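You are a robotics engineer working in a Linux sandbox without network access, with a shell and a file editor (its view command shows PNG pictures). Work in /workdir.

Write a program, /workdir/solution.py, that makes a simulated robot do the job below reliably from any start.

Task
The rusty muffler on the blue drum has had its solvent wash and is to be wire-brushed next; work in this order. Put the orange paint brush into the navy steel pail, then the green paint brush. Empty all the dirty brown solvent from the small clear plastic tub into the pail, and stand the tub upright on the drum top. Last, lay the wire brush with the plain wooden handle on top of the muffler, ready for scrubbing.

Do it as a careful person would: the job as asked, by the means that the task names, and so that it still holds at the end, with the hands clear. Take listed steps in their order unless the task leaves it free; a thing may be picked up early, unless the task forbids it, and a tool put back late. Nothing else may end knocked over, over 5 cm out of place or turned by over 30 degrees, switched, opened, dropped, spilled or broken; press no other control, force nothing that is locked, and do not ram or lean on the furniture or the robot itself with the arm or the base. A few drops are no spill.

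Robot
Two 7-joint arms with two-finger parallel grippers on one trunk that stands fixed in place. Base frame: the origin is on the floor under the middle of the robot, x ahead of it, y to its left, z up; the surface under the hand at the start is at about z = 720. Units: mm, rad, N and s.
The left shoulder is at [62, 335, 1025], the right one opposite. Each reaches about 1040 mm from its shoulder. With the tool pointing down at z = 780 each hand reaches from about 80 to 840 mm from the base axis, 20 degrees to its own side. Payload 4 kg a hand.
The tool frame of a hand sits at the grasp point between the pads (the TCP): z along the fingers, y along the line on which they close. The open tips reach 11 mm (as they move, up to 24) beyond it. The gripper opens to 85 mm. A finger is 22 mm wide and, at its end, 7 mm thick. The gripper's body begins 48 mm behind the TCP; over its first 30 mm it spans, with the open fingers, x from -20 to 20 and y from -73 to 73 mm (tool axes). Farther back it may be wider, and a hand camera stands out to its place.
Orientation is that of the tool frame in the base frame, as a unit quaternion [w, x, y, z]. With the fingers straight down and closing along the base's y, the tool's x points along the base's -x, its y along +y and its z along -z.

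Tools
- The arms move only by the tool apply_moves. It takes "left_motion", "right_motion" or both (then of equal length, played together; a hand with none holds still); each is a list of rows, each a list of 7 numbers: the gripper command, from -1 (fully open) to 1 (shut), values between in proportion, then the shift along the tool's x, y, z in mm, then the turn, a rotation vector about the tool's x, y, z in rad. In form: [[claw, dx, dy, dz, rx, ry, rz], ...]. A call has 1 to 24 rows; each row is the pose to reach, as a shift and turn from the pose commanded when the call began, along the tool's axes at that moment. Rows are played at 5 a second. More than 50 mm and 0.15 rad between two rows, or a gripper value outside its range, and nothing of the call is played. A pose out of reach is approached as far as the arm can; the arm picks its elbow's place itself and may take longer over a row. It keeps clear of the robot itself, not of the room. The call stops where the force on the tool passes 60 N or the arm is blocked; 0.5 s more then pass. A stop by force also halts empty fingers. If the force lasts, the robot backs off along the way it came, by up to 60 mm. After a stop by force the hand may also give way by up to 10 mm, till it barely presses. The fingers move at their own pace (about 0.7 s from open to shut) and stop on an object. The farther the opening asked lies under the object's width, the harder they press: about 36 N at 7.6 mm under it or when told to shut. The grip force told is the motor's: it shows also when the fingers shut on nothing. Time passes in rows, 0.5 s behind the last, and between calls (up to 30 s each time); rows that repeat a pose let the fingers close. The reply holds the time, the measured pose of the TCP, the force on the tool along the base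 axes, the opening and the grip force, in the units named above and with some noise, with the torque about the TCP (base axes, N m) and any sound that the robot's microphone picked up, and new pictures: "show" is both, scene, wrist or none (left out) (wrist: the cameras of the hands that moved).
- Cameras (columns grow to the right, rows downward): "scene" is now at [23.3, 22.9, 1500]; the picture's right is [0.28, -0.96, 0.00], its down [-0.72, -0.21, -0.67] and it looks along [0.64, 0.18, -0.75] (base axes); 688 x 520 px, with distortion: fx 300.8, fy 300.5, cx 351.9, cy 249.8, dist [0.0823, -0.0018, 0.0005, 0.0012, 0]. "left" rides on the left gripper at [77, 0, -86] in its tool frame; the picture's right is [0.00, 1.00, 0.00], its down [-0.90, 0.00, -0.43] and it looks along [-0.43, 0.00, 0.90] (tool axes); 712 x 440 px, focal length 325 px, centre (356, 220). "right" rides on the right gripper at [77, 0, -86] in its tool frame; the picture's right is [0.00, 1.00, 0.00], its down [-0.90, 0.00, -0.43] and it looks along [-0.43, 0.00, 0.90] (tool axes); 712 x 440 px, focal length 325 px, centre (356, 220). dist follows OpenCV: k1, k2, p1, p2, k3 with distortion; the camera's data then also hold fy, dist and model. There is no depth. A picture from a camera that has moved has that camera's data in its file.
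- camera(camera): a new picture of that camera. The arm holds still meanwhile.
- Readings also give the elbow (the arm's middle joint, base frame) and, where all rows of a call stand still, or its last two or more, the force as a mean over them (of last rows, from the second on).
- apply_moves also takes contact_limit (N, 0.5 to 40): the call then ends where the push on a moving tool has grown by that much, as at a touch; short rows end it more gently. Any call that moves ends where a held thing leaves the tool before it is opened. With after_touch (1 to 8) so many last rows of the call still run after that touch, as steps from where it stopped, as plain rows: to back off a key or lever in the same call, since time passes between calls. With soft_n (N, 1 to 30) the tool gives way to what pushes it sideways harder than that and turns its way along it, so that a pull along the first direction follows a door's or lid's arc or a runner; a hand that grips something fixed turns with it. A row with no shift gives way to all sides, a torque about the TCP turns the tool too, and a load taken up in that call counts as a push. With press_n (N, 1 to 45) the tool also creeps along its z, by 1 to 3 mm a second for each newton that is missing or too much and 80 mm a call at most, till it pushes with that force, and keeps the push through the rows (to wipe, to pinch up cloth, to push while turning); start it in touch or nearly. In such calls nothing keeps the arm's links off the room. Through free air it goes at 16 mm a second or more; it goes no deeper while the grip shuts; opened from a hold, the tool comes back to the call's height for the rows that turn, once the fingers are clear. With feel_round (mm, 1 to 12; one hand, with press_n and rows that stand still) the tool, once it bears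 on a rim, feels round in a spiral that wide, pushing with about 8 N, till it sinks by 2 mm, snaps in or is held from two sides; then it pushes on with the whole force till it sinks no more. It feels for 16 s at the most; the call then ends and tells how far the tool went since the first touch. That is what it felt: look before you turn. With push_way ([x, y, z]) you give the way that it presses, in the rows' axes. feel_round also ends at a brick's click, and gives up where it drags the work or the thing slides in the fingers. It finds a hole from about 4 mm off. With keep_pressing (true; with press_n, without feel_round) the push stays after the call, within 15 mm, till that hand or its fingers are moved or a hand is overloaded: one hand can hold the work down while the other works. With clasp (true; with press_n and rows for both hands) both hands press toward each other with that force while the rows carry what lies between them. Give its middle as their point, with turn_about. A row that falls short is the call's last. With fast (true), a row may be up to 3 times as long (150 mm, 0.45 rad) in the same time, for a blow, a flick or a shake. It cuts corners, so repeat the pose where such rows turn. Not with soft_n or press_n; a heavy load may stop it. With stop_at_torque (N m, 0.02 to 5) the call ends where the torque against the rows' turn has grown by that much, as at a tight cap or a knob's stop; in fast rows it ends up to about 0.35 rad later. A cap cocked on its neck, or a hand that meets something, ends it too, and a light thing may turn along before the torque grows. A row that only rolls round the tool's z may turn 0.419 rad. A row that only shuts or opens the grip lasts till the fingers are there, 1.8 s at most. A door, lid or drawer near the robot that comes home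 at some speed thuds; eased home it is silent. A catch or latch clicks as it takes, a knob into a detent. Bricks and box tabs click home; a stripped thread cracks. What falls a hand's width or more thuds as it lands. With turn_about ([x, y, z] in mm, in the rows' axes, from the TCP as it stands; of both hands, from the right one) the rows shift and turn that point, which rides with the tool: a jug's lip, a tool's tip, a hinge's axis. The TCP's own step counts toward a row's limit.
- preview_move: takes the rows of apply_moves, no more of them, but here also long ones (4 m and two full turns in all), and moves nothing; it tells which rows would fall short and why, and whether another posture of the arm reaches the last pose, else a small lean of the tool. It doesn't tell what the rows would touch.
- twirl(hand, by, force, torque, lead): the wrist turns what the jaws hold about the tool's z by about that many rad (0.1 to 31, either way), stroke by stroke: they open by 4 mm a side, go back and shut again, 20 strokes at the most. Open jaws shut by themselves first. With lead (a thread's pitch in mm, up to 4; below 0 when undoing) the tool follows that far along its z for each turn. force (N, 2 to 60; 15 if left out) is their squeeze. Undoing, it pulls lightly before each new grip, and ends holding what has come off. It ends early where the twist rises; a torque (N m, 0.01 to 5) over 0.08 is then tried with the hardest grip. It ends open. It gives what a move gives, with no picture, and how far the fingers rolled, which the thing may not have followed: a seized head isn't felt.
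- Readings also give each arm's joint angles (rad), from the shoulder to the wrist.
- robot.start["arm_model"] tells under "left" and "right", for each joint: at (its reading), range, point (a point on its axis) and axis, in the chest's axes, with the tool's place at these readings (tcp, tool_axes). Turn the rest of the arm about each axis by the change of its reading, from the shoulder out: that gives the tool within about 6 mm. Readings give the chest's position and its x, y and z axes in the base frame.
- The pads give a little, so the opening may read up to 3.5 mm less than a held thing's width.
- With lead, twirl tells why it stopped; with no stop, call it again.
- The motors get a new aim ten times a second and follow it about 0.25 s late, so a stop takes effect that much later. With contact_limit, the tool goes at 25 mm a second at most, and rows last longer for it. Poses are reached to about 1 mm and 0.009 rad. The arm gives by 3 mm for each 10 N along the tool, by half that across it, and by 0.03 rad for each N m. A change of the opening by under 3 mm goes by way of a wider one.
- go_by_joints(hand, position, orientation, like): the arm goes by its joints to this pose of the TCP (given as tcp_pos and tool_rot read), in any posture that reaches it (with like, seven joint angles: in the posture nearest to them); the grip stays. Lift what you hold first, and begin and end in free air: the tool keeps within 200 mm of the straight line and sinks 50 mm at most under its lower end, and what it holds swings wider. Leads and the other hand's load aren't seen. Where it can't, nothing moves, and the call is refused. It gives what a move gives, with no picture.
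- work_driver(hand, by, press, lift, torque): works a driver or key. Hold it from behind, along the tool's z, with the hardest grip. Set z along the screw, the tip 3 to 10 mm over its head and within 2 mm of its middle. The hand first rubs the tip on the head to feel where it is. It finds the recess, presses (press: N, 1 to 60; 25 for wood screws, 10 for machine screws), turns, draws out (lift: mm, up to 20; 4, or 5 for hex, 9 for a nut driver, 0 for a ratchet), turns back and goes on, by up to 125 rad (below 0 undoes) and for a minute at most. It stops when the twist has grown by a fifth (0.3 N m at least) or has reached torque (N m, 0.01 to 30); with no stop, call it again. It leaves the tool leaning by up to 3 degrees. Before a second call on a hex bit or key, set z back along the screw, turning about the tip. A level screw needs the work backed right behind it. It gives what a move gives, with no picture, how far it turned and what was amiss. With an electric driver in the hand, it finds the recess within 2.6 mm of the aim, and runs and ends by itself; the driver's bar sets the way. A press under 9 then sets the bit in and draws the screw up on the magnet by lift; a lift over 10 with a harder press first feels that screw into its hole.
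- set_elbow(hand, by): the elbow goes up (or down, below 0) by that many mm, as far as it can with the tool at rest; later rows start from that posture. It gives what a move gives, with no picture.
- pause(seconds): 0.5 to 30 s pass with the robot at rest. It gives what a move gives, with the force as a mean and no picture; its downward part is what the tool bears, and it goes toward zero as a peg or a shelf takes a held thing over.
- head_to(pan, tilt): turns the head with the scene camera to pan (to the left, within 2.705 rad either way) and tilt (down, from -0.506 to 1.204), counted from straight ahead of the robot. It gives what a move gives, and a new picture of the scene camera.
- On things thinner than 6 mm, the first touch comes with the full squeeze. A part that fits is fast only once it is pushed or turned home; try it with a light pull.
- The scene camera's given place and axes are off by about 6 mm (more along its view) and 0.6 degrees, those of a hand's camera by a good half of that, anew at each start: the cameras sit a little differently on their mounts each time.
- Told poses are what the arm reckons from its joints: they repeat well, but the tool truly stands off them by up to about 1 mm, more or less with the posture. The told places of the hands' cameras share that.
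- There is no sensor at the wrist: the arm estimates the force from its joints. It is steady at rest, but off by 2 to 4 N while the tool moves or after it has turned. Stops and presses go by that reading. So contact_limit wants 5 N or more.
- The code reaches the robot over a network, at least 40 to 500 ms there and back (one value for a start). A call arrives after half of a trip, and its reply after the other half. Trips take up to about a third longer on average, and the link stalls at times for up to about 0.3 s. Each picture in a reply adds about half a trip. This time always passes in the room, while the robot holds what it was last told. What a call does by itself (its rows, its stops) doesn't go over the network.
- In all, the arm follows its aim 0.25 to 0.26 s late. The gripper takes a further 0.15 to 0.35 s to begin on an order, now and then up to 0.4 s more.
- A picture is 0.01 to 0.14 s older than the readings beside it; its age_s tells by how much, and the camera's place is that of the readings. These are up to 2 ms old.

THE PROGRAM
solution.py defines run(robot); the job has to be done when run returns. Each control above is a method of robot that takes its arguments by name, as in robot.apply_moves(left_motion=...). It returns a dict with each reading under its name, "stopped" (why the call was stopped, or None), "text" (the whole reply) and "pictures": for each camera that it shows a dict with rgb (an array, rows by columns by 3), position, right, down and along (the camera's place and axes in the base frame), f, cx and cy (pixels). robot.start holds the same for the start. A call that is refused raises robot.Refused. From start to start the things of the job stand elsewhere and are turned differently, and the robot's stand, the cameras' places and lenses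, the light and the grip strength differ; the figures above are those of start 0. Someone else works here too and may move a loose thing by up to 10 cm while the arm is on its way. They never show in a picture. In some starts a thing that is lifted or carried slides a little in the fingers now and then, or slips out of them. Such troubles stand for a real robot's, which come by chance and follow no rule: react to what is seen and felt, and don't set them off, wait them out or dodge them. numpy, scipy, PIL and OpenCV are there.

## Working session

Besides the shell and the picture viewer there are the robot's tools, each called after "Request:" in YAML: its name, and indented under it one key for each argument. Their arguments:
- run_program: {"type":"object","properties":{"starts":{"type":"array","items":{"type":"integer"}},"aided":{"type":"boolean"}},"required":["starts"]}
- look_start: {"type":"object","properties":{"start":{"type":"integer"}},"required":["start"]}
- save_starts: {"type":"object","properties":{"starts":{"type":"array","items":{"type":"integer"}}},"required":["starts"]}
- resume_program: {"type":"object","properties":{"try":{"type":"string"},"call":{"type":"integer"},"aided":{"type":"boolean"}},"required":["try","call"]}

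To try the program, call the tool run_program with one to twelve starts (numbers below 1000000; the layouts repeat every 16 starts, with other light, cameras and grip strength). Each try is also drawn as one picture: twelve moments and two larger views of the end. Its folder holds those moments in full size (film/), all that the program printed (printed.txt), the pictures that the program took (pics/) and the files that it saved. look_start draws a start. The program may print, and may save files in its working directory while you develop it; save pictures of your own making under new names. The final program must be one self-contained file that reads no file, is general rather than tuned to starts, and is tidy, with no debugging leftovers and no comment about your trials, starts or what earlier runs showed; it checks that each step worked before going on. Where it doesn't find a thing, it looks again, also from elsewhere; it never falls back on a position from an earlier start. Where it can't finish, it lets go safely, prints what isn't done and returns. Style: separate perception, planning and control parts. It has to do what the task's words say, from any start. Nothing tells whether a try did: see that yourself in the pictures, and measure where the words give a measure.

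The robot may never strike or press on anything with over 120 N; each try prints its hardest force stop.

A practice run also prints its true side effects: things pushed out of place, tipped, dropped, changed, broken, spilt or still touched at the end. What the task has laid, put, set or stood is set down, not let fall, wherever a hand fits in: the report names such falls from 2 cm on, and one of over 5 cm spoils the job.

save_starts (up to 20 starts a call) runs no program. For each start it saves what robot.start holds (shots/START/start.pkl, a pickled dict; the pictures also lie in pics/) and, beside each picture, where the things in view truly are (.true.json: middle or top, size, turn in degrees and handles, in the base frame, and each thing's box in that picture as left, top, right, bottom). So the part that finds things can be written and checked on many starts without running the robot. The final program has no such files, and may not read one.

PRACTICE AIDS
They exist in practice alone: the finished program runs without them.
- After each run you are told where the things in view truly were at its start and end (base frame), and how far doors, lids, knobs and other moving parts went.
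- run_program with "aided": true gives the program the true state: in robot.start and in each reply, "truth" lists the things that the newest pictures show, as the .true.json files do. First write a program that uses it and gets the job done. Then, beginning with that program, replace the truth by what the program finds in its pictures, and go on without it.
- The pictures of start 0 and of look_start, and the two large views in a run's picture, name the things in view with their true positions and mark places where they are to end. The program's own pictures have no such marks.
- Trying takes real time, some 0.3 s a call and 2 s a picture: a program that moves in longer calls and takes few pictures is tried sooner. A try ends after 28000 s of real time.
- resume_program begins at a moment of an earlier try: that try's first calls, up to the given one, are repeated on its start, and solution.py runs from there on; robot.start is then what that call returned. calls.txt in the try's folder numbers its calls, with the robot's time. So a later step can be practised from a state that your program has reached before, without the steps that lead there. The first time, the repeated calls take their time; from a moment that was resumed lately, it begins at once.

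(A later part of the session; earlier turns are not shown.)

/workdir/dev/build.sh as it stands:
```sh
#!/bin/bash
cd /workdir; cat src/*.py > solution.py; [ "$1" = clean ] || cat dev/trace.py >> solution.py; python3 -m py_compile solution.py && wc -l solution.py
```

```bash
cd /workdir && cat src/3_planning.py
```

```text
# ======================================================================================
# Planning
# ======================================================================================

SAFE_Z = 1030.0                 # an empty hand may swing freely at this height


class Arm:
    """An arm's kinematics, for stacks of joint angles (n, 7)."""
    LEVER = 300.0               # weighs lengths against angles

    def __init__(self, start, side):
        model = start["arm_model"][side]
        chest = shift(*start["chest position"])
        chest[:3, :3] = np.transpose(start["chest axes"])
        self.side = side
        self.home = np.array(model["at"])
        self.low, self.high = np.transpose(model["range"])
        self.points = carry(chest, model["point"])
        self.axes = np.array(model["axis"]) @ chest[:3, :3].T
        self.axes /= np.linalg.norm(self.axes, axis=1, keepdims=True)
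        self.crosses = [np.cross(np.eye(3), axis) for axis in self.axes]
        self.tool = chest @ shift(*model["tcp"])
        self.tool[:3, :3] = Rotation.from_matrix(chest[:3, :3] @ np.transpose(model["tool_axes"])).as_matrix()
        self.shoulder = self.points[1]

    def bearing_to(self, pose):
        return bearing(pose[:3, 3] - self.shoulder)

    def forward(self, joints):
        """The tool's poses, and the joints' points and axes."""
        rotation, offset = np.tile(np.eye(3), (len(joints), 1, 1)), np.zeros((len(joints), 3))
        points, axes = [], []
        for point, axis, cross, angle in zip(self.points, self.axes, self.crosses, (joints - self.home).T):
            points.append(rotation @ point + offset)
            axes.append(rotation @ axis)
            angle = angle[:, None, None]
            rotation = rotation @ (np.eye(3) + np.sin(angle) * cross + (1 - np.cos(angle)) * (cross @ cross))
            offset = points[-1] - rotation @ point
        moved = np.tile(np.eye(4), (len(joints), 1, 1))
        moved[:, :3, :3], moved[:, :3, 3] = rotation, offset
        return moved @ self.tool, np.stack(points, 1), np.stack(axes, 1)

    def toward(self, joints, goals, rounds):
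        """Goes toward the goals by the least joint motion, as the real arm does."""
        for _ in range(rounds):
            tool, points, axes = self.forward(joints)
            twist = Rotation.from_matrix(goals[..., :3, :3] @ np.swapaxes(tool[:, :3, :3], 1, 2)).as_rotvec()
            error = np.c_[(goals[..., :3, 3] - tool[:, :3, 3]) / self.LEVER, twist]
            slopes = np.concatenate([np.cross(axes, tool[:, None, :3, 3] - points) / self.LEVER, axes], 2)
            step = (slopes @ np.linalg.solve(np.swapaxes(slopes, 1, 2) @ slopes + 5e-4 * np.eye(6), error[..., None]))
            joints = joints + step[..., 0] / np.maximum(1, 2 * np.abs(step).max(1))
        return joints

    def strain(self, joints, goals):
        """How awkward postures are; infinite where they miss the goal, pass a limit or crowd the robot."""
        tool, points, _ = self.forward(joints)
        gap, twist = apart(tool, goals)
        margin = np.minimum(joints - self.low, self.high - joints).min(1)
        elbow, wrist = points[:, 3], points[:, 5]
        parts = np.stack([elbow, (elbow + wrist) / 2, wrist, (wrist + tool[:, :3, 3]) / 2, tool[:, :3, 3]], 1)
        posts = np.array([[0, 0], self.shoulder[:2] * [1, -1]])         # the trunk and the other shoulder
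        room = np.linalg.norm(parts[:, :, None, :2] - posts, axis=-1).min((1, 2))
        strain = (np.maximum(0, 1 - margin / 0.6) ** 2 * 3 + np.maximum(0, 300 - room) / 100
                  + np.maximum(0, 1150 - elbow[:, 2]) / 100 + np.maximum(0, 0.3 - np.abs(joints[:, 5])))
        possible = (gap < 3) & (twist < 1) & (margin > 0.08) & (room > 190) & (elbow[:, 2] > 980)
        return np.where(possible, strain, np.inf)

    def postures(self, goal, count=5):
        """Some unlike, easy postures that reach the goal."""
        joints = np.random.default_rng(0).uniform(self.low, self.high, (80, 7)) * [0.4, 0.6, 0.4, 1, 0.4, 1, 1]
        joints = wrapped(self.toward(joints, goal, 25), 2 * np.pi)
        costs = self.strain(joints, goal) + 0.2 * np.abs(joints[:, [0, 2, 4]]).sum(1)
        chosen = []
        for index in np.argsort(costs)[:np.isfinite(costs).sum()]:
            if all(np.abs(joints[index] - other).max() > 0.5 for other in chosen):
                chosen.append(joints[index])
        return chosen[:count]

    def path_costs(self, joints, paths):
        """What it takes to follow paths (n, k, 4, 4) from these postures; infinite where the arm can't."""
        joints = np.array(joints, float)
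        worst, travel = np.zeros(len(joints)), np.zeros(len(joints))
        for a, b in zip(np.swapaxes(paths, 0, 1), np.swapaxes(paths, 0, 1)[1:]):
            gap, twist = apart(a, b)
            steps = int(max(gap.max() / 50, twist.max() / 10)) + 1
            for step in range(1, steps + 1):
                live = np.isfinite(worst)
                if not live.any():
                    return worst
                goals = blend(a[live], b[live], step / steps)
                reached = self.toward(joints[live], goals, 3)
                travel[live] += np.abs(reached - joints[live]).max(1)
                worst[live] = np.maximum(worst[live], self.strain(reached, goals))
                joints[live] = reached
        return worst + 0.05 * travel


@dataclass
class Option:
    """One way to do a step: the tool's path, how little it is liked, and what the step needs to know of it."""
    arm: Arm
    path: list
    cost: float = 0.0
    choice: object = None
    joints: np.ndarray = field(default=None, repr=False)      # the posture to begin in


def cheapest(options):
    """Of options that have their first postures, the best that the arms can follow, or None."""
    best, least = None, np.inf
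    for arm in dict.fromkeys(option.arm for option in options):
        own = [option for option in options if option.arm is arm]
        costs = arm.path_costs([option.joints for option in own], np.array([option.path for option in own]))
        costs += [option.cost for option in own]
        if costs.min() < least:
            best, least = own[costs.argmin()], costs.min()
    return best


def best_from_here(options, pose, joints):
    """The best of the options for an arm that stands at this pose, or None."""
    best = cheapest([Option(option.arm, [pose] + option.path, option.cost, option, joints) for option in options])
    return best and best.choice


def best_from_any_posture(options):
    postures, placed = {}, []
    for option in options:
        key = option.arm, option.path[0].tobytes()
        if key not in postures:
            postures[key] = option.arm.postures(option.path[0])
        placed += [Option(option.arm, option.path, option.cost + 0.05 * rank, option.choice, joints)
                   for rank, joints in enumerate(postures[key])]
    return cheapest(placed)


def avoiding(options, grips):
    """The options, with those liked less that would grip as one of these grips did."""
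    for option, grip in product(options, grips):
        option.cost += 2 * any(close_to(pose, grip, 20, 30) for pose in option.path[:3])
    return options


def pointing(yaw, pitch):
    """The tool pointing down with its camera toward a bearing; the pitch swings the fingers that way."""
    return turn(z=yaw) @ turn(y=-pitch) @ turn(x=180)


def fingertips(yaw, pitch):
    """The tool pointing so, with the tips of its nearly shut fingers standing on the origin."""
    corner_drop = FINGER_HALF_WIDTH * abs(np.sin(np.radians(pitch)))
    return shift(z=corner_drop) @ pointing(yaw, pitch) @ shift(z=-PINCH_DEPTH)


def viewpoint(point, yaw, pitch, distance):
    """The tool's pose from which its camera sees a point in the part of the picture that the fingers leave free."""
    sight = CAMERA_MOUNT @ turn(x=12) @ shift(z=distance)
    return shift(*point) @ pointing(yaw, pitch) @ shift(*-sight[:3, 3])


def view_options(arm, point, distance, yaws):
    options = []
    for yaw, pitch in product(yaws, (15, 0, 30, 42, 54)):
        pose = viewpoint(point, yaw, pitch, distance)
        options.append(Option(arm, [at_height(pose, max(SAFE_Z, pose[2, 3])), pose], abs(pitch - 15) / 30))
    return options


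def orbit_options(arm, tool, thing):
    """Moves that turn the tool about a thing's x axis, for a second look at it; the nearer the robot the better."""
    poses = [thing @ turn(x=angle) @ inverse(thing) @ tool for angle in (-24, 24, -16, 16)]
    return [Option(arm, [pose], np.linalg.norm(pose[:2, 3]) / 50) for pose in poses]


def placed(pose, spheres):
    return np.c_[carry(pose, spheres[:, :3]), spheres[:, 3]]


def gap_between(spheres, others):
    if not len(others):
        return np.inf
    distances = np.linalg.norm(spheres[:, None, :3] - others[:, :3], axis=-1)
    return (distances - spheres[:, 3:] - others[:, 3]).min()


def gap_to_wall(spheres, rim, inner, outer):
    """The gap between spheres and the round wall under a rim."""
    half = (outer - inner) / 2
    local = spheres[:, :3] - rim[:3, 3]
    beside = np.maximum(np.abs(np.linalg.norm(local[:, :2], axis=1) - inner - half) - half, 0)
    return (np.hypot(beside, np.maximum(local[:, 2] - 2, 0)) - spheres[:, 3]).min()


def crowding(gap, liked=20.0):
    return max(0.0, 1 - gap / liked)


def muffler_spheres():
    half_x, half_y, radius = MUFFLER_HALF
    box = [(x * (half_x - radius), y * (half_y - radius), 0, radius + 3)
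           for x, y in product(np.linspace(-1, 1, 5), repeat=2)]
    pipe = np.vstack([np.linspace(a, b, 5) for a, b in zip(MUFFLER_PIPE, MUFFLER_PIPE[1:])])
    return np.vstack([box, np.insert(pipe, 2, 0, axis=1)])


def tub_spheres():
    points = np.vstack([edges(rectangle(*TUB_FOOT, 4), 15), edges(rectangle(*TUB_RIM, TUB_RIM_Z / 2), 15),
                        edges(rectangle(*TUB_RIM, TUB_RIM_Z), 15)])[:, :3]
    return np.c_[points, np.full(len(points), 3.0)]


TUB_SPHERES = tub_spheres()
SHAPES = {MUFFLER: muffler_spheres(), TUB: TUB_SPHERES,
          WIRE_BRUSH: np.array([(x, 0, -6, 15) for x in np.linspace(-105, 105, 15)]),
          **{outline: brush.spheres() for brush, outline in OUTLINES.items()}}


def pick_path(grip):
    return [at_height(backed_off(grip, 150), SAFE_Z), backed_off(grip, 110), grip]


def backed_off(grip, distance):
    """The pose above a grip, and part of the way back along the fingers."""
    return shift(*(grip[:3, 2] * [-0.8, -0.8, 0] + [0, 0, 1]) * distance) @ grip


def delivery(arm, lead, target, finish, cost=0.0):
    """The option to take a held thing along the lead and then through poses given in a target's frame."""
    return Option(arm, lead + [target @ pose for pose in finish], cost, finish)


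# ---- Paint brushes

BRUSH_OPENING, BRUSH_RELEASE = 40.0, 34.0
BRUSH_CARRY_Z = PAIL_RIM_Z + 70
BRUSH_DESCENT = ((22, PAIL_DEPTH + 35, 42), (16, 90, 40), (11, 25, 32))      # off the wall, off the floor, least slope


def brush_grasp(along, lean):
    """Pinches the handle with the fingertips just off the bench and the camera toward the handle's end."""
    return shift(along, 0, 1 - BRUSH_HALF_THICKNESS) @ fingertips(180, -lean)


def brush_finishes(brush, grasp, inside):
    """Ways (cost, tool's poses) into the pail: steeply down, bristles first, then flatter till the brush spans it.

    They keep clear of the wall and of the spheres inside; all is in the pail's frame.
    """
    descent = [brush.over_floor(off_wall, lift, max(slope, slope_of(brush.rest()) + 4))
               for off_wall, lift, slope in BRUSH_DESCENT] + [brush.rest()]
    swept = descent + [blend(a, b, 0.5) for a, b in zip(descent[1:], descent[2:])]
    hand = np.vstack([placed(pose @ grasp, hand_spheres(BRUSH_RELEASE)) for pose in swept])
    both = np.vstack([hand, *(placed(pose, brush.spheres()) for pose in swept)])
    finishes = []
    for heading in range(0, 360, 15):
        gaps = gap_to_wall(hand, np.eye(4), PAIL_INNER, PAIL_OUTER), gap_between(placed(turn(z=heading), both), inside)
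        if min(gaps) > 0:
            finishes.append((3 * sum(map(crowding, gaps)), [turn(z=heading) @ pose @ grasp for pose in descent]))
    return finishes


def brush_carry_options(arm, pose, grasp, pail, finishes):
    """Paths from where a brush lies or is held, over the rim and down into the pail."""
    options = []
    start = np.r_[pose[:2, 3], max(pose[2, 3], BRUSH_CARRY_Z)]
    for cost, finish in finishes:
        above = pail @ finish[0] @ inverse(grasp)
        short_way = wrapped(yaw_of(above) - yaw_of(pose))
        for swing in (short_way, short_way - np.copysign(360, short_way)):
            if abs(swing) < 250:
                lead = [shift(*start + share * (above[:3, 3] - start)) @ turn(z=yaw_of(pose) + share * swing)
                        @ turn(y=np.interp(share ** 2, (0, 1), (slope_of(pose), slope_of(above)))) @ grasp
                        for share in (0, 0.25, 0.5, 0.75)]
                options.append(delivery(arm, lead, pail, finish, cost))
    return options


def brush_pick_options(arms, brush, pose, pail, drum, inside, around):
    grasps = []
    for along, lean in product((0, brush.belly), (15, 25, 7, -3)):
        grasp = brush_grasp(along, lean)
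        hand = np.vstack([placed(step, hand_spheres(BRUSH_OPENING)) for step in pick_path(pose @ grasp)[1:]])
        gap = min(gap_to_wall(hand, pail, PAIL_INNER, PAIL_OUTER), gap_to_wall(hand, drum, DRUM_INNER, DRUM_OUTER),
                  gap_between(hand, around))
        finishes = brush_finishes(brush, grasp, inside)
        if gap > -8 and finishes:
            grasps.append((2 * crowding(gap) + abs(lean - 15) / 25 + abs(along) / 30, grasp, finishes))
    grasps.sort(key=lambda item: item[0] + min(cost for cost, _ in item[2]))
    return [Option(arm, pick_path(pose @ grasp) + way.path, cost + way.cost, grasp)
            for (cost, grasp, finishes), arm in product(grasps[:4], arms)
            for way in brush_carry_options(arm, pose, grasp, pail, finishes)]


# ---- The tub

TUB_OPENING = 32.0
TILTS = (0, 15, 30, 42, 54, 66, 78, 90, 105)
FLOW_BEGINS, FLOW_ENDS = TILTS.index(30), TILTS.index(78)


@dataclass
class TubHold:
    grasp: np.ndarray
    corner: np.ndarray          # the frame of the corner to pour over, with x along the held wall
    away: int                   # the sign of the turn about z that leads away from the held wall


def tub_holds():
    """Ways (cost, hold) to pinch a wall, with the hand leaning back along that wall."""
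    bites = {45: 15.0, 35: 18.0, 52: 10.0}      # for each pitch, how far under the rim the TCP can get
    for quarter, side, pitch, along in product(range(4), (-1, 1), bites, (-5, -25)):
        half_x, half_y = TUB_RIM[::-1] if quarter % 2 else TUB_RIM
        frame = turn(z=90 * quarter)
        wall = shift(along, side * half_y, TUB_RIM_Z) @ turn(x=-side * TUB_TAPER)
        corner = shift(half_x - 2, -side * (half_y - 2), TUB_RIM_Z)
        yield (quarter % 2 + abs(pitch - 45) / 20 + abs(along) / 50,
               TubHold(frame @ wall @ shift(z=-bites[pitch]) @ pointing(0, pitch), frame @ corner, -side))


def pour_finish(hold, skew, heading, top):
    """The tool's poses for each tilt, with the lip over the origin and all of the tub above the top.

    The skew is the angle between the held wall and the way that the tub tips. The fingers keep their heading.
    """
    lip = hold.corner @ turn(z=hold.away * skew)
    tool = inverse(lip) @ hold.grasp
    corners = carry(inverse(lip), np.vstack([rectangle(*TUB_FOOT), rectangle(*TUB_RIM, TUB_RIM_Z)]))
    poses = []
    for tilt in TILTS:
        lowest = carry(turn(y=tilt), corners)[:, 2].min()
        height = top + np.interp(tilt, (0, 40), (40, 24)) - lowest
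        poses.append(shift(z=height) @ turn(z=heading - bearing((turn(y=tilt) @ tool)[:, 2]))
                     @ shift(x=-12) @ turn(y=tilt) @ tool)
    return poses


def pour_options(arm, hold, pail, top):
    """Paths that empty the tub over the pail's middle, or a little short of it if that is far off."""
    toward = arm.bearing_to(pail)
    options = []
    for (skew, short), aside in product(((45, 0), (55, 15), (65, 25), (72, 38)), (0, -15, 15, -30)):
        aim = shift(*-short * turn(z=toward)[:2, 0])
        finish = [aim @ pose for pose in pour_finish(hold, skew, toward + aside, top - PAIL_RIM_Z)]
        options.append(delivery(arm, [], pail, finish, (short / 25) ** 2))
    return options


def tub_lift_path(grip, top):
    """Straight off the drum, then back toward the robot and up over everything."""
    return [shift(z=45) @ grip, shift(z=45) @ backed_off(grip, top - BENCH_Z)]


def tub_grip_options(arms, tub, top, around):
    options = []
    for (cost, hold), arm in product(tub_holds(), arms):
        grip = tub @ hold.grasp
        gap = gap_between(placed(grip, hand_spheres(TUB_OPENING)), around)
        if gap > -5 and abs(wrapped(bearing(grip[:, 2]) - arm.bearing_to(grip))) < 70:
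            options.append(Option(arm, pick_path(grip) + tub_lift_path(grip, top), cost + 2 * crowding(gap, 30), hold))
    return options


def room_on_drum(tub, drum):
    """The gap between the tub's foot and the drum's rim."""
    foot = carry(tub, rectangle(*TUB_FOOT)) - drum[:3, 3]
    return DRUM_INNER - np.linalg.norm(foot[:, :2], axis=1).max()


def tub_fits(tub, drum, muffler):
    """Whether the tub could stand there: on the drum, and beside the muffler."""
    beside = gap_between(placed(tub, TUB_SPHERES), placed(muffler, SHAPES[MUFFLER]))
    return min(room_on_drum(tub, drum), beside) > -20


def tub_stand_options(arm, origin, grasp, drum, around, top):
    """Paths down to the freest places on the drum near where the tub stood."""
    options = []
    for x, y in product((0, -8, 8, -20, 20, -40, 40, -70, 70, -100, 100), repeat=2):
        stand = shift(*origin[:2, 3] + (x, y), BENCH_Z) @ turn(z=yaw_of(origin))
        spheres = np.vstack([placed(stand, TUB_SPHERES), placed(stand @ grasp, hand_spheres(TUB_OPENING))])
        gap = min(room_on_drum(stand, drum), gap_between(spheres, around))
        if gap > -8 and room_on_drum(stand, drum) > 7:
            options.append(Option(arm, tub_lift_path(stand @ grasp, top)[::-1] + [stand @ grasp],
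                                  4 * crowding(gap, 16) + np.hypot(x, y) / 20, stand))
    return sorted(options, key=lambda option: option.cost)[:20]


def followed_by(options, sequels):
    """Each option joined with each of the options that a function gives for it."""
    return [Option(first.arm, first.path + second.path, first.cost + second.cost, first.choice)
            for first in options for second in sequels(first)]


# ---- The wire brush

WIRE_OPENING = 56.0
ON_MUFFLER = shift(z=MUFFLER_TOP + 20)      # where its point of balance is to lie, in the muffler's frame
WIRE_GRIP_PLACES = {WIRE_BRUSH: (42, 25, -20, -50, -70), WIRE_BRUSH_ON_SIDE: (-15, -45, -70)}


def wire_lay_options(arm, tool, grasp, muffler):
    """Paths that lay the brush level on the muffler's box."""
    brush = tool @ inverse(grasp)
    lift = max(0, (muffler @ ON_MUFFLER)[2, 3] + 55 - brush[2, 3])
    options = []
    for swing in range(-120, 121, 10):
        rest = ON_MUFFLER @ turn(z=yaw_of(brush) + swing - yaw_of(muffler)) @ shift(x=-WIRE_BALANCE)
        options.append(delivery(arm, [shift(z=lift) @ tool], muffler, [shift(z=55) @ rest @ grasp, rest @ grasp]))
    return options


def wire_grip_options(arms, outline, brush, drum, around):
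    """Grips on the wood, the nearer to the point of balance the better."""
    options = []
    for arm, along, yaw, pitch in product(arms, WIRE_GRIP_PLACES[outline], (0, 180), (45, 52, 35, 20)):
        room_below = (brush @ shift(x=along))[2, 3] - BENCH_Z - 3
        grasp = shift(along, 0, -np.clip(room_below, 10, 18)) @ fingertips(yaw, pitch)
        hand = placed(brush @ grasp, hand_spheres(WIRE_OPENING))
        gap = min(gap_between(hand, around), gap_to_wall(hand, drum, DRUM_INNER, DRUM_OUTER))
        if gap > -3:
            options.append(Option(arm, pick_path(brush @ grasp),
                                  2 * crowding(gap, 8) + abs(pitch - 45) / 25 + abs(along - 42) / 60, grasp))
    return options
```

```bash
cd /workdir && cat src/4_control.py
```

```text
# ======================================================================================
# Control
# ======================================================================================

FULL_OPENING = 85.0
MOST_ROWS = 24
# A pace is the mean mm and degrees for each row.
BRISK, STEADY, GENTLE, CREEPING, POURING = (30, 5.0), (20, 3.0), (6, 1.5), (2, 1.0), (10, 1.6)
TOUCH_FORCE = 6.0
HEAD_TILT_LIMIT = 1.2


class Hand:
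    """Moves one hand and keeps its newest readings."""

    def __init__(self, robot, side):
        self.robot, self.side = robot, side
        self.arm = Arm(robot.start, side)
        self.readings = robot.start
        self.correction = None          # of the camera's pose, once it is known
        self.asked_opening = FULL_OPENING
        self.held_width = None          # the opening on what the fingers hold
        self.free_opening = FULL_OPENING        # the opening before the last grip
        self.trail = []                 # the poses since then

    @property
    def pose(self):
        pose = shift(*self.readings[f"{self.side}_tcp_pos"])
        pose[:3, :3] = Rotation.from_quat(np.roll(self.readings[f"{self.side}_tool_rot"], -1)).as_matrix()
        return pose

    @property
    def joints(self):
        return np.array(self.readings[f"{self.side}_joint angles"])

    @property
    def opening(self):
        return self.readings[f"{self.side}_opening"]

    @property
    def holding(self):
        return self.held_width is not None

    def look(self):
        picture = self.robot.camera(camera=self.side)["pictures"][self.side]
        return View(picture, np.eye(4) if self.correction is None else self.correction, self.opening)

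    def best(self, options):
        way = best_from_here(options, self.pose, self.joints)
        if way is None:
            raise Setback(f"the {self.side} arm has no way on from its posture")
        return way

    def _play(self, poses, **limits):
        """Plays one row for each pose. Gives why the call was stopped, or None."""
        steps = inverse(self.pose) @ np.array(poses)
        claw = np.full(len(steps), 1 - 2 * self.asked_opening / FULL_OPENING)
        rows = np.c_[claw, steps[:, :3, 3], Rotation.from_matrix(steps[:, :3, :3]).as_rotvec()].round(5)
        self.readings = self.robot.apply_moves(**{f"{self.side}_motion": rows.tolist()}, **limits)
        stopped = self.readings["stopped"]
        self.trail += poses[:np.add(*apart(np.array(poses), self.pose)).argmin() + 1]
        if self.holding and (self.opening < 0.35 * self.held_width or "left the tool" in (stopped or "")):
            self.held_width = None
            raise Setback("it slipped out of the fingers")
        return stopped

    def _follow(self, path, pace, **limits):
        """Goes through the path's poses, easing in and out of each call. Gives why it was stopped, or None."""
        keys = np.array([self.pose] + list(path))
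        gaps, twists = apart(keys[:-1], keys[1:])
        marks = np.r_[0, np.cumsum(np.maximum(gaps / pace[0], twists / pace[1]) + 1e-6)]
        calls = int(np.ceil(marks[-1] / MOST_ROWS))
        times = np.linspace(0, 1, max(2, int(np.ceil(marks[-1] / calls))) + 1)[1:]
        for call in range(calls):
            places = np.interp((call + times ** 2 * (3 - 2 * times)) / calls * marks[-1], marks, range(len(marks)))
            legs = np.minimum(places.astype(int), len(keys) - 2)
            poses = [blend(keys[leg], keys[leg + 1], place - leg) for leg, place in zip(legs, places)]
            stopped = self._play(poses, **limits)
            if stopped:
                return stopped
            if not close_to(self.pose, poses[-1], 12, 4):
                raise Setback(f"the {self.side} arm fell short")
        return None

    def move(self, *path, pace=BRISK):
        stopped = self._follow(path, pace)
        if stopped:
            raise Setback(stopped)

    def feel_to(self, goal, pace=CREEPING, near=14.0):
        """Creeps to the goal or to a touch, and gives the distance that is left.

        The force reading wanders, so a stop counts as a touch only near the goal, or if the next try gets no farther.
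        """
        left = np.inf
        for _ in range(4):
            stopped = self._follow([goal], pace, contact_limit=TOUCH_FORCE)
            before, left = left, apart(self.pose, goal)[0]
            if not stopped or before - left < 4 or left < near:
                break
        return left

    def swing(self, pose, joints):
        """Takes the empty hand through free air to a pose, in the given posture."""
        self.rise()
        turned = np.roll(Rotation.from_matrix(pose[:3, :3]).as_quat(), 1)
        try:
            self.readings = self.robot.go_by_joints(hand=self.side, position=pose[:3, 3].tolist(),
                                                    orientation=turned.tolist(), like=joints.tolist())
        except self.robot.Refused:
            self.move(pose)
        if not close_to(self.pose, pose, 12, 4):
            raise Setback(f"the {self.side} arm didn't get there")

    def rise(self):
        """Goes up till the fingers are over the pail's rim, and on to the safe height."""
        lift = SAFE_Z - self.pose[2, 3]
        if lift > 10:
            inward = -turn(z=self.arm.bearing_to(self.pose))[:2, 0]
            up = at_height(self.pose, max(self.pose[2, 3], PAIL_RIM_Z + 50))
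            options = [Option(self.arm, [up, shift(*inward * back, lift) @ self.pose], abs(back) / 200)
                       for back in (60, 0, 120, -60)]
            self.move(*(best_from_here(options, self.pose, self.joints) or options[0]).path)

    def open_to(self, opening):
        if opening != self.asked_opening:
            self.asked_opening, self.held_width = opening, None
            self._play([self.pose] * 2)

    def grip(self, narrowest, widest):
        """Shuts the fingers on a thing whose width lies in this range."""
        self.free_opening = self.asked_opening
        self.open_to(0.0)
        self.wait(0.4)
        if not narrowest <= self.opening <= widest:
            raise Setback(f"the fingers shut to {self.opening} mm")
        self.held_width, self.trail = self.opening, [self.pose]

    def let_go(self, opening):
        """Opens the fingers a little and draws them off the thing."""
        self.open_to(opening)
        self.move(self.pose @ shift(z=-25), pace=GENTLE)

    def set_down(self, pose, opening):
        """Lowers the held thing to this pose and on till it bears, and lets go of it there."""
        if self.feel_to(shift(z=-15) @ pose, near=32) < 2:
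            raise Setback("nothing bears it there")
        self.let_go(opening)

    def put_back(self):
        """Takes the held thing back the way it came, and sets it down."""
        origin, *way = self.trail
        self.move(*[pose for pose in way[::-1] if not close_to(pose, origin, 25, 10)], shift(z=25) @ origin,
                  pace=STEADY)
        self.feel_to(origin)
        self.let_go(self.free_opening)

    def wait(self, seconds):
        self._play([self.pose] * round(5 * seconds))
```

```bash
cd /workdir && cat src/5_job.py | head -330
```

```text
# ======================================================================================
# The job
# ======================================================================================

ATTEMPTS = 8


class Job:
    def __init__(self, robot):
        self.robot = robot
        self.hands = {side: Hand(robot, side) for side in ("left", "right")}
        self.arms = [hand.arm for hand in self.hands.values()]
        self.hand = self.hands["left"]  # the one at work
        self.parked = set()
        self.view = None                # the newest overview
        self.seen = {}                  # the newest pose of each outline
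        self.doubtful = set()           # the outlines that may have moved since
        self.in_pail = {}               # the spheres of each brush in the pail, in the pail's frame
        self.vain_grips = []            # the tool's poses at which it didn't get hold of a thing
        self.poured = False

    @property
    def other_hand(self):
        return self.hands["left" if self.hand.side == "right" else "right"]

    # ---- Looking

    def update(self, view, outline, least_in_sight=0.7):
        """Takes a thing's pose from a view, if it shows there."""
        def possible(pose):
            return outline is not TUB or tub_fits(pose, self.seen[DRUM], self.seen[MUFFLER])

        pose = locate(view, outline, self.seen.get(outline), 0.4 if outline is DRUM else least_in_sight, possible)
        if pose is None and outline in self.seen:
            pose = locate(view, outline, None, 0.75, possible)
        if pose is not None:
            self.seen[outline] = pose if outline.period else shift(*pose[:3, 3])
            self.doubtful.discard(outline)
        return pose is not None

    def head_view(self, point):
        sight = np.subtract(point, self.robot.start["pictures"]["scene"]["position"])
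        tilt = min(np.arctan2(-sight[2], np.hypot(*sight[:2])), HEAD_TILT_LIMIT)
        reply = self.robot.head_to(pan=float(np.arctan2(sight[1], sight[0])), tilt=float(tilt))
        return View(reply["pictures"]["scene"])

    def view_of(self, hand, point, distance, turns=(0, -30, 30, -60, 60)):
        """Takes the empty hand to where it sees a point, and looks."""
        yaws = hand.arm.bearing_to(shift(*point)) + np.array(turns)
        self.begin(view_options(hand.arm, point, distance, yaws), "there is no view of the place")
        hand.open_to(FULL_OPENING)
        self.view = hand.look()
        return self.view

    def views_for(self, outline):
        """The newest overview, then views of where a thing was last seen, then views from all over its area."""
        if self.view:
            yield self.view
        x0, x1, y0, y1 = outline.area
        if outline not in self.seen:
            self.update(self.head_view(((x0 + x1) / 2, (y0 + y1) / 2, BENCH_Z)), outline)
        places = [self.seen[outline][:3, 3]] * 2 if outline in self.seen else []
        places += [(x0 + (x1 - x0) * x, y0 + (y1 - y0) * y, outline.z)
                   for x, y in ((0.45, 0.3), (0.45, 0.7), (0.3, 0.5), (0.6, 0.5))]
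        for count, place in enumerate(places):
            hand = self.hands["left" if place[1] > 200 else "right"]
            yield self.view_of(hand, place, *((380, (0, -25, 25)) if count % 2 == 0 else (440, (-45, 45, 20))))

    def find(self, *outlines):
        """Looks for a thing that has one of these outlines, and gives its pose."""
        for view in self.views_for(outlines[0]):
            for outline in outlines:
                if self.update(view, outline):
                    self.seen.update(dict.fromkeys(outlines, self.seen[outline]))
                    return self.seen[outline]
        raise Failure(f"the {outlines[0].name} can't be found")

    def pose_of(self, outline):
        """A thing's pose. It is looked for if that is unknown or in doubt."""
        return self.find(outline) if outline in self.doubtful or outline not in self.seen else self.seen[outline]

    def watch(self, outline):
        """Renews a thing's pose with both hands where they are."""
        cameras = self.hand.look, self.other_hand.look, lambda: self.head_view(self.seen[outline][:3, 3])
        if not any(self.update(look(), outline, least_in_sight=0.25) for look in cameras):
            raise Setback(f"the {outline.name} is out of sight")
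        return self.seen[outline]

    def around(self, outline):
        """The spheres of the other things that lie about."""
        return np.vstack([np.zeros((0, 4))] + [placed(self.seen[other], spheres) for other, spheres in SHAPES.items()
                                               if other is not outline and other in self.seen])

    def calibrate(self, hand):
        """Finds how the hand's camera sits, from views of the bench from several sides."""
        side = np.sign(hand.arm.shoulder[1])
        views = []
        for x, aside, yaw, pitch in ((480, 260, -80, 0), (480, 20, -30, 10), (580, 240, 30, 15), (570, 40, 80, 0)):
            pose = viewpoint((x, 110 + side * aside, BENCH_Z), side * yaw, pitch, 400)
            self.begin([Option(hand.arm, [at_height(pose, SAFE_Z)] * 2)], "there is no view of the bench")
            views.append(hand.look())
        hand.correction = mount_correction(views)
        for view in views:
            view.pose = view.told if hand.correction is None else view.told @ hand.correction
        return views

    def survey(self):
        self.update(View(self.robot.start["pictures"]["scene"]), DRUM)
        views = [view for hand in self.hands.values() for view in self.calibrate(hand)]
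        for outline in (PAIL, *OUTLINES.values()):
            any(self.update(view, outline) for view in views[::-1])

    def survey_drum(self):
        self.view_of(self.hands["right"], self.pose_of(DRUM)[:3, 3] + [-80, -95, 0], 450, (0, -15))
        self.update(self.view, DRUM)
        self.update(self.view, WIRE_BRUSH, least_in_sight=0.55)
        self.find(MUFFLER)
        self.find(TUB)

    # ---- Moving

    def park(self, hand):
        """Takes a hand out of the other's way, to where its camera overlooks the bench."""
        if hand not in self.parked:
            side = np.sign(hand.arm.shoulder[1])
            pose = shift(400, 80 + 540 * side, 1140) @ pointing(90 * side, -8)
            hand.swing(pose, hand.arm.postures(pose)[0])
            hand.open_to(FULL_OPENING)
            self.parked.add(hand)

    def begin(self, options, complaint):
        """Chooses an option, and takes its empty hand to the second pose of the path."""
        option = best_from_any_posture(avoiding(options, self.vain_grips))
        if option is None:
            raise Setback(complaint)
        self.hand = self.hands[option.arm.side]
        self.park(self.other_hand)
        self.parked.discard(self.hand)
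        self.hand.swing(option.path[0], option.joints)
        if not close_to(*option.path[:2], 1, 1):
            self.hand.move(option.path[1])
        return option.choice

    def take(self, outline, grasp, opening, widths):
        """Brings the open fingers round a thing, with a fresh look before each stage, and grips it."""
        hand = self.hand
        hand.open_to(opening)
        self.vain_grips.append(self.seen[outline] @ grasp)
        for stage in ("hover", "touch", "trim"):
            pose = locate(hand.look(), outline, self.seen[outline], least_in_sight=0.2)
            if pose is None or not close_to(pose, self.seen[outline], *((40, 15) if stage == "hover" else (20, 8))):
                raise Setback(f"the {outline.name} isn't where it was")
            self.seen[outline] = pose
            if stage == "hover":
                hand.move(backed_off(pose @ grasp, 45), pace=STEADY)
            elif not close_to(hand.pose, pose @ grasp, 2.5, 2) and hand.feel_to(pose @ grasp) > 5:
                raise Setback(f"the fingers met something at the {outline.name}")
        hand.grip(*widths)
        self.vain_grips.pop()

    def bring(self, target, options_for):
        """Takes the held thing over a target, and after it if it has moved. Gives the poses to finish with."""
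        for _ in range(ATTEMPTS):
            planned_for = self.seen[target]
            way = self.hand.best(options_for(planned_for))
            self.hand.move(*way.path[:1 - len(way.choice)], pace=STEADY)
            if close_to(self.watch(target), planned_for, 20, 10):
                return way.choice
        raise Setback(f"the {target.name} doesn't stay in place")

    def stand_down(self):
        """Sets down what is held, frees the fingers and takes the hand up. All that was seen is then in doubt."""
        hand = self.hand
        if hand.holding:
            try:
                hand.put_back()
            except Setback:
                if hand.holding:
                    hand.feel_to(at_height(hand.pose, BENCH_Z + PINCH_DEPTH), GENTLE)
        hand.open_to(hand.asked_opening or min(hand.free_opening, hand.opening + 16))
        hand.rise()
        self.doubt_all()

    def doubt_all(self):
        self.view, self.doubtful = None, set(self.seen) - {DRUM}

    def achieve(self, act, is_done):
        """Tries a step until a look shows that it is done."""
        for _ in range(ATTEMPTS):
            try:
                act()
                reason = "the result doesn't show"
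            except Setback as setback:
                reason = setback
                self.stand_down()
            if is_done():
                return
            self.doubt_all()
            print(f"Trying again: {reason}.")
        raise Failure(reason)

    # ---- The paint brushes

    def inside(self):
        return np.vstack([np.zeros((0, 4)), *self.in_pail.values()])

    def put_brush(self, brush):
        outline = OUTLINES[brush]
        pail, drum = self.pose_of(PAIL), self.pose_of(DRUM)
        options = brush_pick_options(self.arms, brush, self.pose_of(outline), pail, drum, self.inside(),
                                     self.around(outline))
        grasp = self.begin(options, "no hand can take it to the pail")
        hand = self.hand
        self.take(outline, grasp, BRUSH_OPENING, widths=(8, 34))
        grasp = shift(x=(inverse(self.seen[outline]) @ hand.pose)[0, 3] - grasp[0, 3]) @ grasp
        hand.move(shift(z=40) @ hand.pose, pace=GENTLE)
        finishes = brush_finishes(brush, grasp, self.inside())
        finish = self.bring(PAIL, lambda pail: brush_carry_options(hand.arm, hand.pose @ inverse(grasp), grasp,
                                                                   pail, finishes))
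        hand.move(self.seen[PAIL] @ finish[0], pace=GENTLE)
        for pose in finish[1:-1]:
            pail = self.seen[PAIL]
            if hand.feel_to(pail @ pose, GENTLE) > 15:
                raise Setback("it met something on the way into the pail")
            self.update(hand.look(), PAIL, least_in_sight=0.25)
            if not close_to(self.seen[PAIL], pail, 20, 1):
                raise Setback("the pail has moved")
        if hand.feel_to(self.seen[PAIL] @ finish[-1]) > 25:
            raise Setback("it doesn't get down to the pail's floor")
        hand.let_go(BRUSH_RELEASE)

    def brush_is_in(self, brush):
        self.view_of(self.hand, self.seen[PAIL][:3, 3], 300, range(0, 360, 60))
        pail = self.find(PAIL)
        heading = heading_in_pail(self.view, brush, pail)
        if heading is not None:
            self.in_pail[brush] = placed(turn(z=heading) @ brush.rest(), brush.spheres())
            self.seen.pop(OUTLINES[brush], None)
        return heading is not None

    # ---- The tub

    def top(self):
        """The height that the tub has to keep above, over the pail."""
        return PAIL_RIM_Z + self.inside()[:, 2:].sum(1).max(initial=10)

    def tub_stands(self, arm, hold):
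        return tub_stand_options(arm, self.seen[TUB], hold.grasp, self.seen[DRUM], self.around(TUB), self.top())

    def take_tub(self):
        pail = self.pose_of(PAIL)
        self.survey_drum()
        grips = tub_grip_options(self.arms, self.seen[TUB], self.top(), self.around(TUB))
        options = followed_by(grips, lambda grip: self.tub_stands(grip.arm, grip.choice) if self.poured
                              else pour_options(grip.arm, grip.choice, pail, self.top()))
        hold = self.begin(options, "no hand can take the tub where it has to go")
        self.take(TUB, hold.grasp, TUB_OPENING, widths=(1.2, 8))
        lifted, away = tub_lift_path(self.hand.pose, self.top())
        self.hand.move(lifted, pace=GENTLE)
        self.hand.move(away, pace=STEADY)
        return hold

    def pour(self, hold):
        hand = self.hand
        finish = self.bring(PAIL, lambda pail: pour_options(hand.arm, hold, pail, self.top()))
        path = [self.seen[PAIL] @ pose for pose in finish]
        hand.move(*path[:FLOW_BEGINS + 1], pace=STEADY)
        hand.move(*path[FLOW_BEGINS:FLOW_ENDS + 1], pace=POURING)
        hand.move(*path[FLOW_ENDS:], pace=STEADY)
        self.poured = True
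        hand.wait(1.6)
        hand.move(*path[::-1])

    def stand_tub(self, hold):
        hand = self.hand
        way = hand.best(self.tub_stands(hand.arm, hold))
        away, above, down = way.path
        hand.move(away)
        hand.move(above, pace=STEADY)
        self.seen[TUB] = way.choice
        hand.set_down(down, TUB_OPENING)
        hand.move(backed_off(down, 110), pace=STEADY)

    def empty_tub(self):
        hold = self.take_tub()
        if not self.poured:
            self.pour(hold)
        self.stand_tub(hold)

    def tub_is_done(self):
        if self.poured:
            self.survey_drum()
            self.poured = not holds_solvent(self.view, self.seen[TUB])
        return self.poured and stands_upright(self.seen[TUB]) and room_on_drum(self.seen[TUB], self.seen[DRUM]) > -2

    # ---- The wire brush

    def measure_wire_brush(self):
        """Finds how it lies, from a look straight down and one from aside. Gives the outline that it shows."""
        guess = self.find(*WIRE_OUTLINES)
        views = [self.view_of(self.hand, guess[:3, 3], 350)]
        self.hand.move(*self.hand.best(orbit_options(self.hand.arm, self.hand.pose, guess)).path)
        views.append(self.hand.look())
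        outlines, poses = zip(*(locate_wire_brush(view, guess) for view in views))
        if None in outlines:
            raise Setback("the wire brush isn't where it was")
        pose = triangulated(views, poses)
        if not (0 < pose[2, 3] - BENCH_Z < 120 and abs(slope_of(pose)) < 30):
            raise Setback("the two looks at the wire brush disagree")
        self.seen.update(dict.fromkeys(WIRE_OUTLINES, pose))
        return outlines[0]

    def lay_wire_brush(self):
        muffler = self.pose_of(MUFFLER)
        outline = self.measure_wire_brush()
        grips = wire_grip_options(self.arms, outline, self.seen[outline], self.seen[DRUM], self.around(WIRE_BRUSH))
        options = followed_by(grips, lambda grip: wire_lay_options(grip.arm, grip.path[-1], grip.choice, muffler))
        grasp = self.begin(options, "no hand can take it to the muffler")
        hand = self.hand
        self.take(outline, grasp, WIRE_OPENING, widths=(8, 46))
        _, rest = self.bring(MUFFLER, lambda muffler: wire_lay_options(hand.arm, hand.pose, grasp, muffler))
        hand.set_down(self.seen[MUFFLER] @ rest, WIRE_OPENING)

    def wire_brush_is_laid(self):
        self.view_of(self.hand, self.seen[MUFFLER][:3, 3], 380)
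        aim = self.find(MUFFLER) @ ON_MUFFLER
        _, brush = locate_wire_brush(self.view, aim)
        return brush is not None and apart(brush, aim)[0] < 75
```

```bash
cd /workdir && cat src/5_job.py | tail -n +331; cat dev/only_tub.py; cat dev/trace.py
```

```text
def run(robot):
    job = Job(robot)
    steps = [(f"put the {brush.name} into the pail", partial(job.put_brush, brush), partial(job.brush_is_in, brush))
             for brush in (ORANGE, GREEN)]
    steps += [("empty the tub into the pail and stand it on the drum", job.empty_tub, job.tub_is_done),
              ("lay the wire brush on the muffler", job.lay_wire_brush, job.wire_brush_is_laid)]
    try:
        job.survey()
        while steps:
            job.achieve(*steps[0][1:])
            steps.pop(0)
        print("Done.")
    except (Failure, robot.Refused) as failure:
        print(f"Stopped: {failure}. Not done: {'; '.join(step[0] for step in steps)}.")
    with suppress(Failure, robot.Refused):
        job.stand_down()

# ---- practice: tub only, dropped once full and once empty
_ach=Job.achieve
def _ach2(s,act,done):
    if getattr(act,'__name__','')=='empty_tub': _ach(s,act,done)
Job.achieve=_ach2
_grip=Hand.grip; _sd=Hand.set_down
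def _grip2(s,*a):
    _grip(s,*a)
    if 0:
        _S['dropped']=1
        s.move(shift(z=30)@s.pose,pace=GENTLE); s.open_to(14.0)
        raise Setback('dropped on purpose')
def _sd2(s,*a):
    if not _S.get('dropped2'):
        _S['dropped2']=1
        s.move(shift(0,-22,-15)@s.pose,pace=GENTLE); s.open_to(14.0)
        raise Setback('dropped on purpose')
    _sd(s,*a)
Hand.grip=_grip2; Hand.set_down=_sd2


# ---- practice tracer
import time as _time, json as _json, traceback as _tb
_log=open('log.txt','w',buffering=1); _vw=open('views.jsonl','w',buffering=1); _S={'n':0,'truth':{}, 't':0}
def _L(*a): print(*a,file=_log)
def _P(p): return 'None' if p is None else f"[{p[0,3]:.1f} {p[1,3]:.1f} {p[2,3]:.1f} yaw {yaw_of(p):.1f} slope {np.degrees(np.arcsin(np.clip(-p[2,0],-1,1))):.1f}]"
class _R:
    def __init__(s,r): s.r=r; s.start=r.start; s.Refused=r.Refused; s.last=r.start
    def __getattr__(s,n):
        def f(**k):
            _S['n']+=1
            try: r=getattr(s.r,n)(**k)
            except s.r.Refused as e: _L(_S['n'],n,'REFUSED',e); raise
            h=k.get('hand') or ('left' if 'left_motion' in k else 'right')
            if n in('apply_moves','go_by_joints'):
                s.last=r
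                snd=[l for l in r['text'].split('\n') if 'sound' in l or 'heard' in l]
                _L(_S['n'],r['time'],h[0].upper(),'J' if n[0]=='g' else ('F' if 'contact_limit' in k else 'M')+str(len(k[h+'_motion'])),r[h+'_tcp_pos'],'op',r[h+'_opening'],'f',r[h+'_ft_force'],'q',np.round(r[h+'_joint angles'],1).tolist(),('STOP '+r['stopped'][:90]) if r['stopped'] else '',*snd)
                if 'contact_limit' in k and not r['stopped']:
                    o=[l for l in r['text'].split('\n') if not l.startswith(('left_','right_','time','chest','head')) and 'joints allow' not in l]
                    if o: _L('      text',o)
            else: _L(_S['n'],n,k)
            for t in r.get('truth') or []:
                if 'yaw' not in t: continue
                v=(t['centre'],t['yaw'],t['tilt'],t['foot_top_z'])
                if 'bolt' in t['name']: continue
                if _S['truth'].get(t['name'],v)!=v:
                    ex=''
                    for h in('left','right'):
                        d=np.array(t['centre'])-s.last[h+'_tcp_pos']
                        if np.linalg.norm(d)<110: ex='  in hand '+str(Rotation.from_quat(np.roll(s.last[h+'_tool_rot'],-1)).inv().apply(d).round().astype(int).tolist())
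                    _L('      T',t['name'],*v,ex)
                _S['truth'][t['name']]=v
            for c,p in (r.get('pictures') or {}).items():
                print(_json.dumps({'call':_S['n'],'cam':c,'pos':list(map(float,p['position'])),'opening':s.last.get(c+'_opening'),'tcp':s.last.get(c+'_tcp_pos'),'rot':s.last.get(c+'_tool_rot'),'truth':r.get('truth'),'where':[x.name for x in _tb.extract_stack() if 'solution' in x.filename][2:-1]}),file=_vw)
            return r
        return f
def _wrap(name,show):
    g=globals(); o=g[name]
    def w(*a,**k):
        t=_time.process_time(); r=o(*a,**k); _L('   >',name,show(a,r),f'{_time.process_time()-t:.1f}s'); return r
    g[name]=w
def _q(v,o,p):
    if p is None: return ''
    f=fit(v,o,p); return f' {f[2]:.2f}/{f[1]:.2f}'
_wrap('locate',lambda a,r:a[1].name+' '+_P(r)+_q(a[0],a[1],r if r is not None else (a[2] if len(a)>2 else None)))
_wrap('mount_correction',lambda a,r:'None' if r is None else _json.dumps(np.r_[r[:3,3],np.degrees(Rotation.from_matrix(r[:3,:3]).as_rotvec())].round(3).tolist()))
_wrap('cheapest',lambda a,r:f'{len(a[0])} '+('None' if r is None else f'{r.arm.side} cost {r.cost:.2f}+{r.arm.path_costs([r.joints],np.array([r.path]))[0]:.2f} end {_P(r.path[-1])}'))
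for _n in ('heading_in_pail','held_pose','solvent_left'):
    if _n in globals(): _wrap(_n,lambda a,r:_P(r) if isinstance(r,np.ndarray) else str(r))
_si=Setback.__init__
def _si2(s,*a): _L('   !! SETBACK',*a); _si(s,*a)
Setback.__init__=_si2
_run=run
def run(robot):
    t=_time.time()
    try: _run(_R(robot))
    finally: _L('real',round(_time.time()-t))
```

```bash
cd /workdir && dev/build.sh && cat dev/only_tub.py >> solution.py && ls && cat dev/lg.sh && cat dev/an.py && cat dev/an2.py
```

```text
1496 solution.py
__pycache__
dev
pics
runs
shots
solution.py
src
start0
#!/bin/bash
# lg.sh run pattern before after
grep -B${3:-10} -A${4:-5} -m${5:-1} -E "$2" /workdir/runs/$1/log.txt | sed 's/ q \[[^]]*\]//; s/ paint brush//; s/\.0\b//g; s/^ *//; s/stopped in row/row/' | grep -v "^[0-9]* camera" | cut -c1-170
import re,sys,glob,json,numpy as np
for f in sorted(sum((glob.glob(f'runs/{p}/log.txt') for p in sys.argv[1:]),[]),key=lambda s:(s[:8],int(re.search(r'start(\d+)',s)[1]))):
    n=int(re.search(r'start(\d+)',f)[1]); print('==',f.split('/')[1])
    last={t['name']:(t['centre'],t['yaw']) for c in('scene','left','right') for t in json.load(open(f'shots/{n%16}/pics/000_{c}.true.json'))['things']}
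    op=85; call=0; held={}; tcp=None
    for l in open(f):
        m=re.match(r'(\d+) [\d.]+ [LR] \S+ (\[.*?\]) op (\S+)',l)
        if m:
            call=int(m[1]); op=float(m[3]); tcp=np.array(json.loads(m[2]))
            if op>30 or op<.5: held={}
            if 'STOP' in l and 'force on the tool changed' not in l: print(' ',call,l[l.index('STOP'):][:80].strip())
        if 'SETBACK' in l: print(' ',call,l.strip())
        m=re.match(r'\s+T (.*?) (\[.*?\]) (\S+) (\S+) (\[.*?\])\s*(in hand (\[.*\]))?',l)
        if m:
            name,c,yaw=m[1],json.loads(m[2]),float(m[3])
            inh=m[7] and .5<op<30 and 'pail' not in name and 'muff' not in name
            if inh:
                h=np.array(json.loads(m[7]))
                if name in held and np.abs(h-held[name]).max()>3.5: print(' ',call,'SLIDE',name,held[name],h,'op',op); held[name]=h
                held.setdefault(name,h)
            elif name in last and np.linalg.norm(np.subtract(c,last[name][0]))>2.5 and (not m[7] or 'pail' in name or 'muff' in name):
                print(' ',call,'MOVED',name,last[name],c,yaw,'tcp dist',round(np.linalg.norm(tcp-last[name][0])))
            last[name]=(c,yaw)
import re,sys,glob,json,numpy as np
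for f in sorted(sum((glob.glob(f'runs/{p}/log.txt') for p in sys.argv[1:]),[])):
    op=85; h0=None; ev=[]; last=''
    for l in open(f):
        m=re.match(r'(\d+) ([\d.]+) [LR] \S+ (\[.*?\]) op (\S+)',l)
        if m: t=float(m[2]); op=float(m[4])
        m=re.match(r'\s+T (\w+)',l)
        if m: last=m[1]
        if 'slipped' in l: ev.append('OUT:'+last)
        m=re.search(r'T clear.*in hand (\[.*\])',l)
        if m and 1<op<5:
            h=np.array(json.loads(m[1]))
            if h0 is None: h0=hp=h; t0=t
            if np.linalg.norm(h-hp)>2.5: ev.append(f'{t-t0:.0f}s:{np.linalg.norm(h-h0):.0f}'); hp=h
    if ev: print(f.split('/')[1].replace('_start','/'),*ev,end='; ')
```

Request:
run_program:
  starts: [16,18,21]
  aided: true

```text
start 16: the program ran to its end; ended at 196 s after 82 calls; force stops 0; side effects: none; picture: runs/016_start16/film.png
truly, at the start (base frame, mm): orange paint brush middle [550.0, -14.0, 726.0], turned -90.0 degrees; navy steel pail middle [411.0, 376.0, 795.0], turned -142.0 degrees; green paint brush middle [414.0, -25.0, 726.0], turned -126.0 degrees; clear plastic tub middle [926.0, -115.0, 749.0], turned -89.0 degrees; wooden wire brush middle [757.0, -110.0, 738.0], turned 62.0 degrees; rusty muffler middle [919.0, 136.0, 767.0], turned -66.0 degrees
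truly, at the end (base frame, mm): orange paint brush middle [550.0, -14.0, 726.0], turned -90.0 degrees; navy steel pail middle [411.0, 376.0, 795.0], turned -142.0 degrees; green paint brush middle [414.0, -25.0, 726.0], turned -126.0 degrees; clear plastic tub middle [956.0, -110.0, 749.0], turned -91.0 degrees; wooden wire brush middle [757.0, -110.0, 738.0], turned 62.0 degrees; rusty muffler middle [919.0, 136.0, 767.0], turned -66.0 degrees
Trying again: dropped on purpose.
Done.

start 18: the program ran to its end; ended at 212 s after 87 calls; force stops 0; side effects: none; picture: runs/016_start18/film.png
truly, at the start (base frame, mm): orange paint brush middle [507.0, -112.0, 726.0], turned 107.0 degrees; navy steel pail middle [372.0, 306.0, 795.0], turned 171.0 degrees; green paint brush middle [340.0, -88.0, 726.0], turned -81.0 degrees; clear plastic tub middle [876.0, -165.0, 749.0], turned -89.0 degrees; wooden wire brush middle [707.0, -160.0, 738.0], turned 62.0 degrees; rusty muffler middle [869.0, 86.0, 767.0], turned -66.0 degrees
truly, at the end (base frame, mm): orange paint brush middle [507.0, -112.0, 726.0], turned 107.0 degrees; navy steel pail middle [372.0, 306.0, 795.0], turned 171.0 degrees; green paint brush middle [340.0, -88.0, 726.0], turned -81.0 degrees; clear plastic tub middle [896.0, -145.0, 749.0], turned -91.0 degrees; wooden wire brush middle [707.0, -160.0, 738.0], turned 62.0 degrees; rusty muffler middle [869.0, 86.0, 767.0], turned -66.0 degrees
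Trying again: dropped on purpose.
Done.

start 21: the program ran to its end; ended at 145 s after 50 calls; force stops 0; side effects: none; picture: runs/016_start21/film.png
truly, at the start (base frame, mm): orange paint brush middle [517.0, -15.0, 726.0], turned -107.0 degrees; navy steel pail middle [466.0, 328.0, 795.0], turned -33.0 degrees; green paint brush middle [416.0, -83.0, 726.0], turned -99.0 degrees; clear plastic tub middle [926.0, -114.0, 749.0], turned -89.0 degrees; wooden wire brush middle [757.0, -110.0, 738.0], turned 62.0 degrees; rusty muffler middle [919.0, 136.0, 767.0], turned -66.0 degrees
truly, at the end (base frame, mm): orange paint brush middle [517.0, -15.0, 726.0], turned -107.0 degrees; navy steel pail middle [466.0, 328.0, 795.0], turned -33.0 degrees; green paint brush middle [416.0, -83.0, 726.0], turned -99.0 degrees; clear plastic tub middle [927.0, -111.0, 749.0], turned -89.0 degrees; wooden wire brush middle [757.0, -110.0, 738.0], turned 62.0 degrees; rusty muffler middle [919.0, 136.0, 767.0], turned -66.0 degrees
Done.
```

```bash
cd /workdir && dev/build.sh
```

```text
1496 solution.py
```

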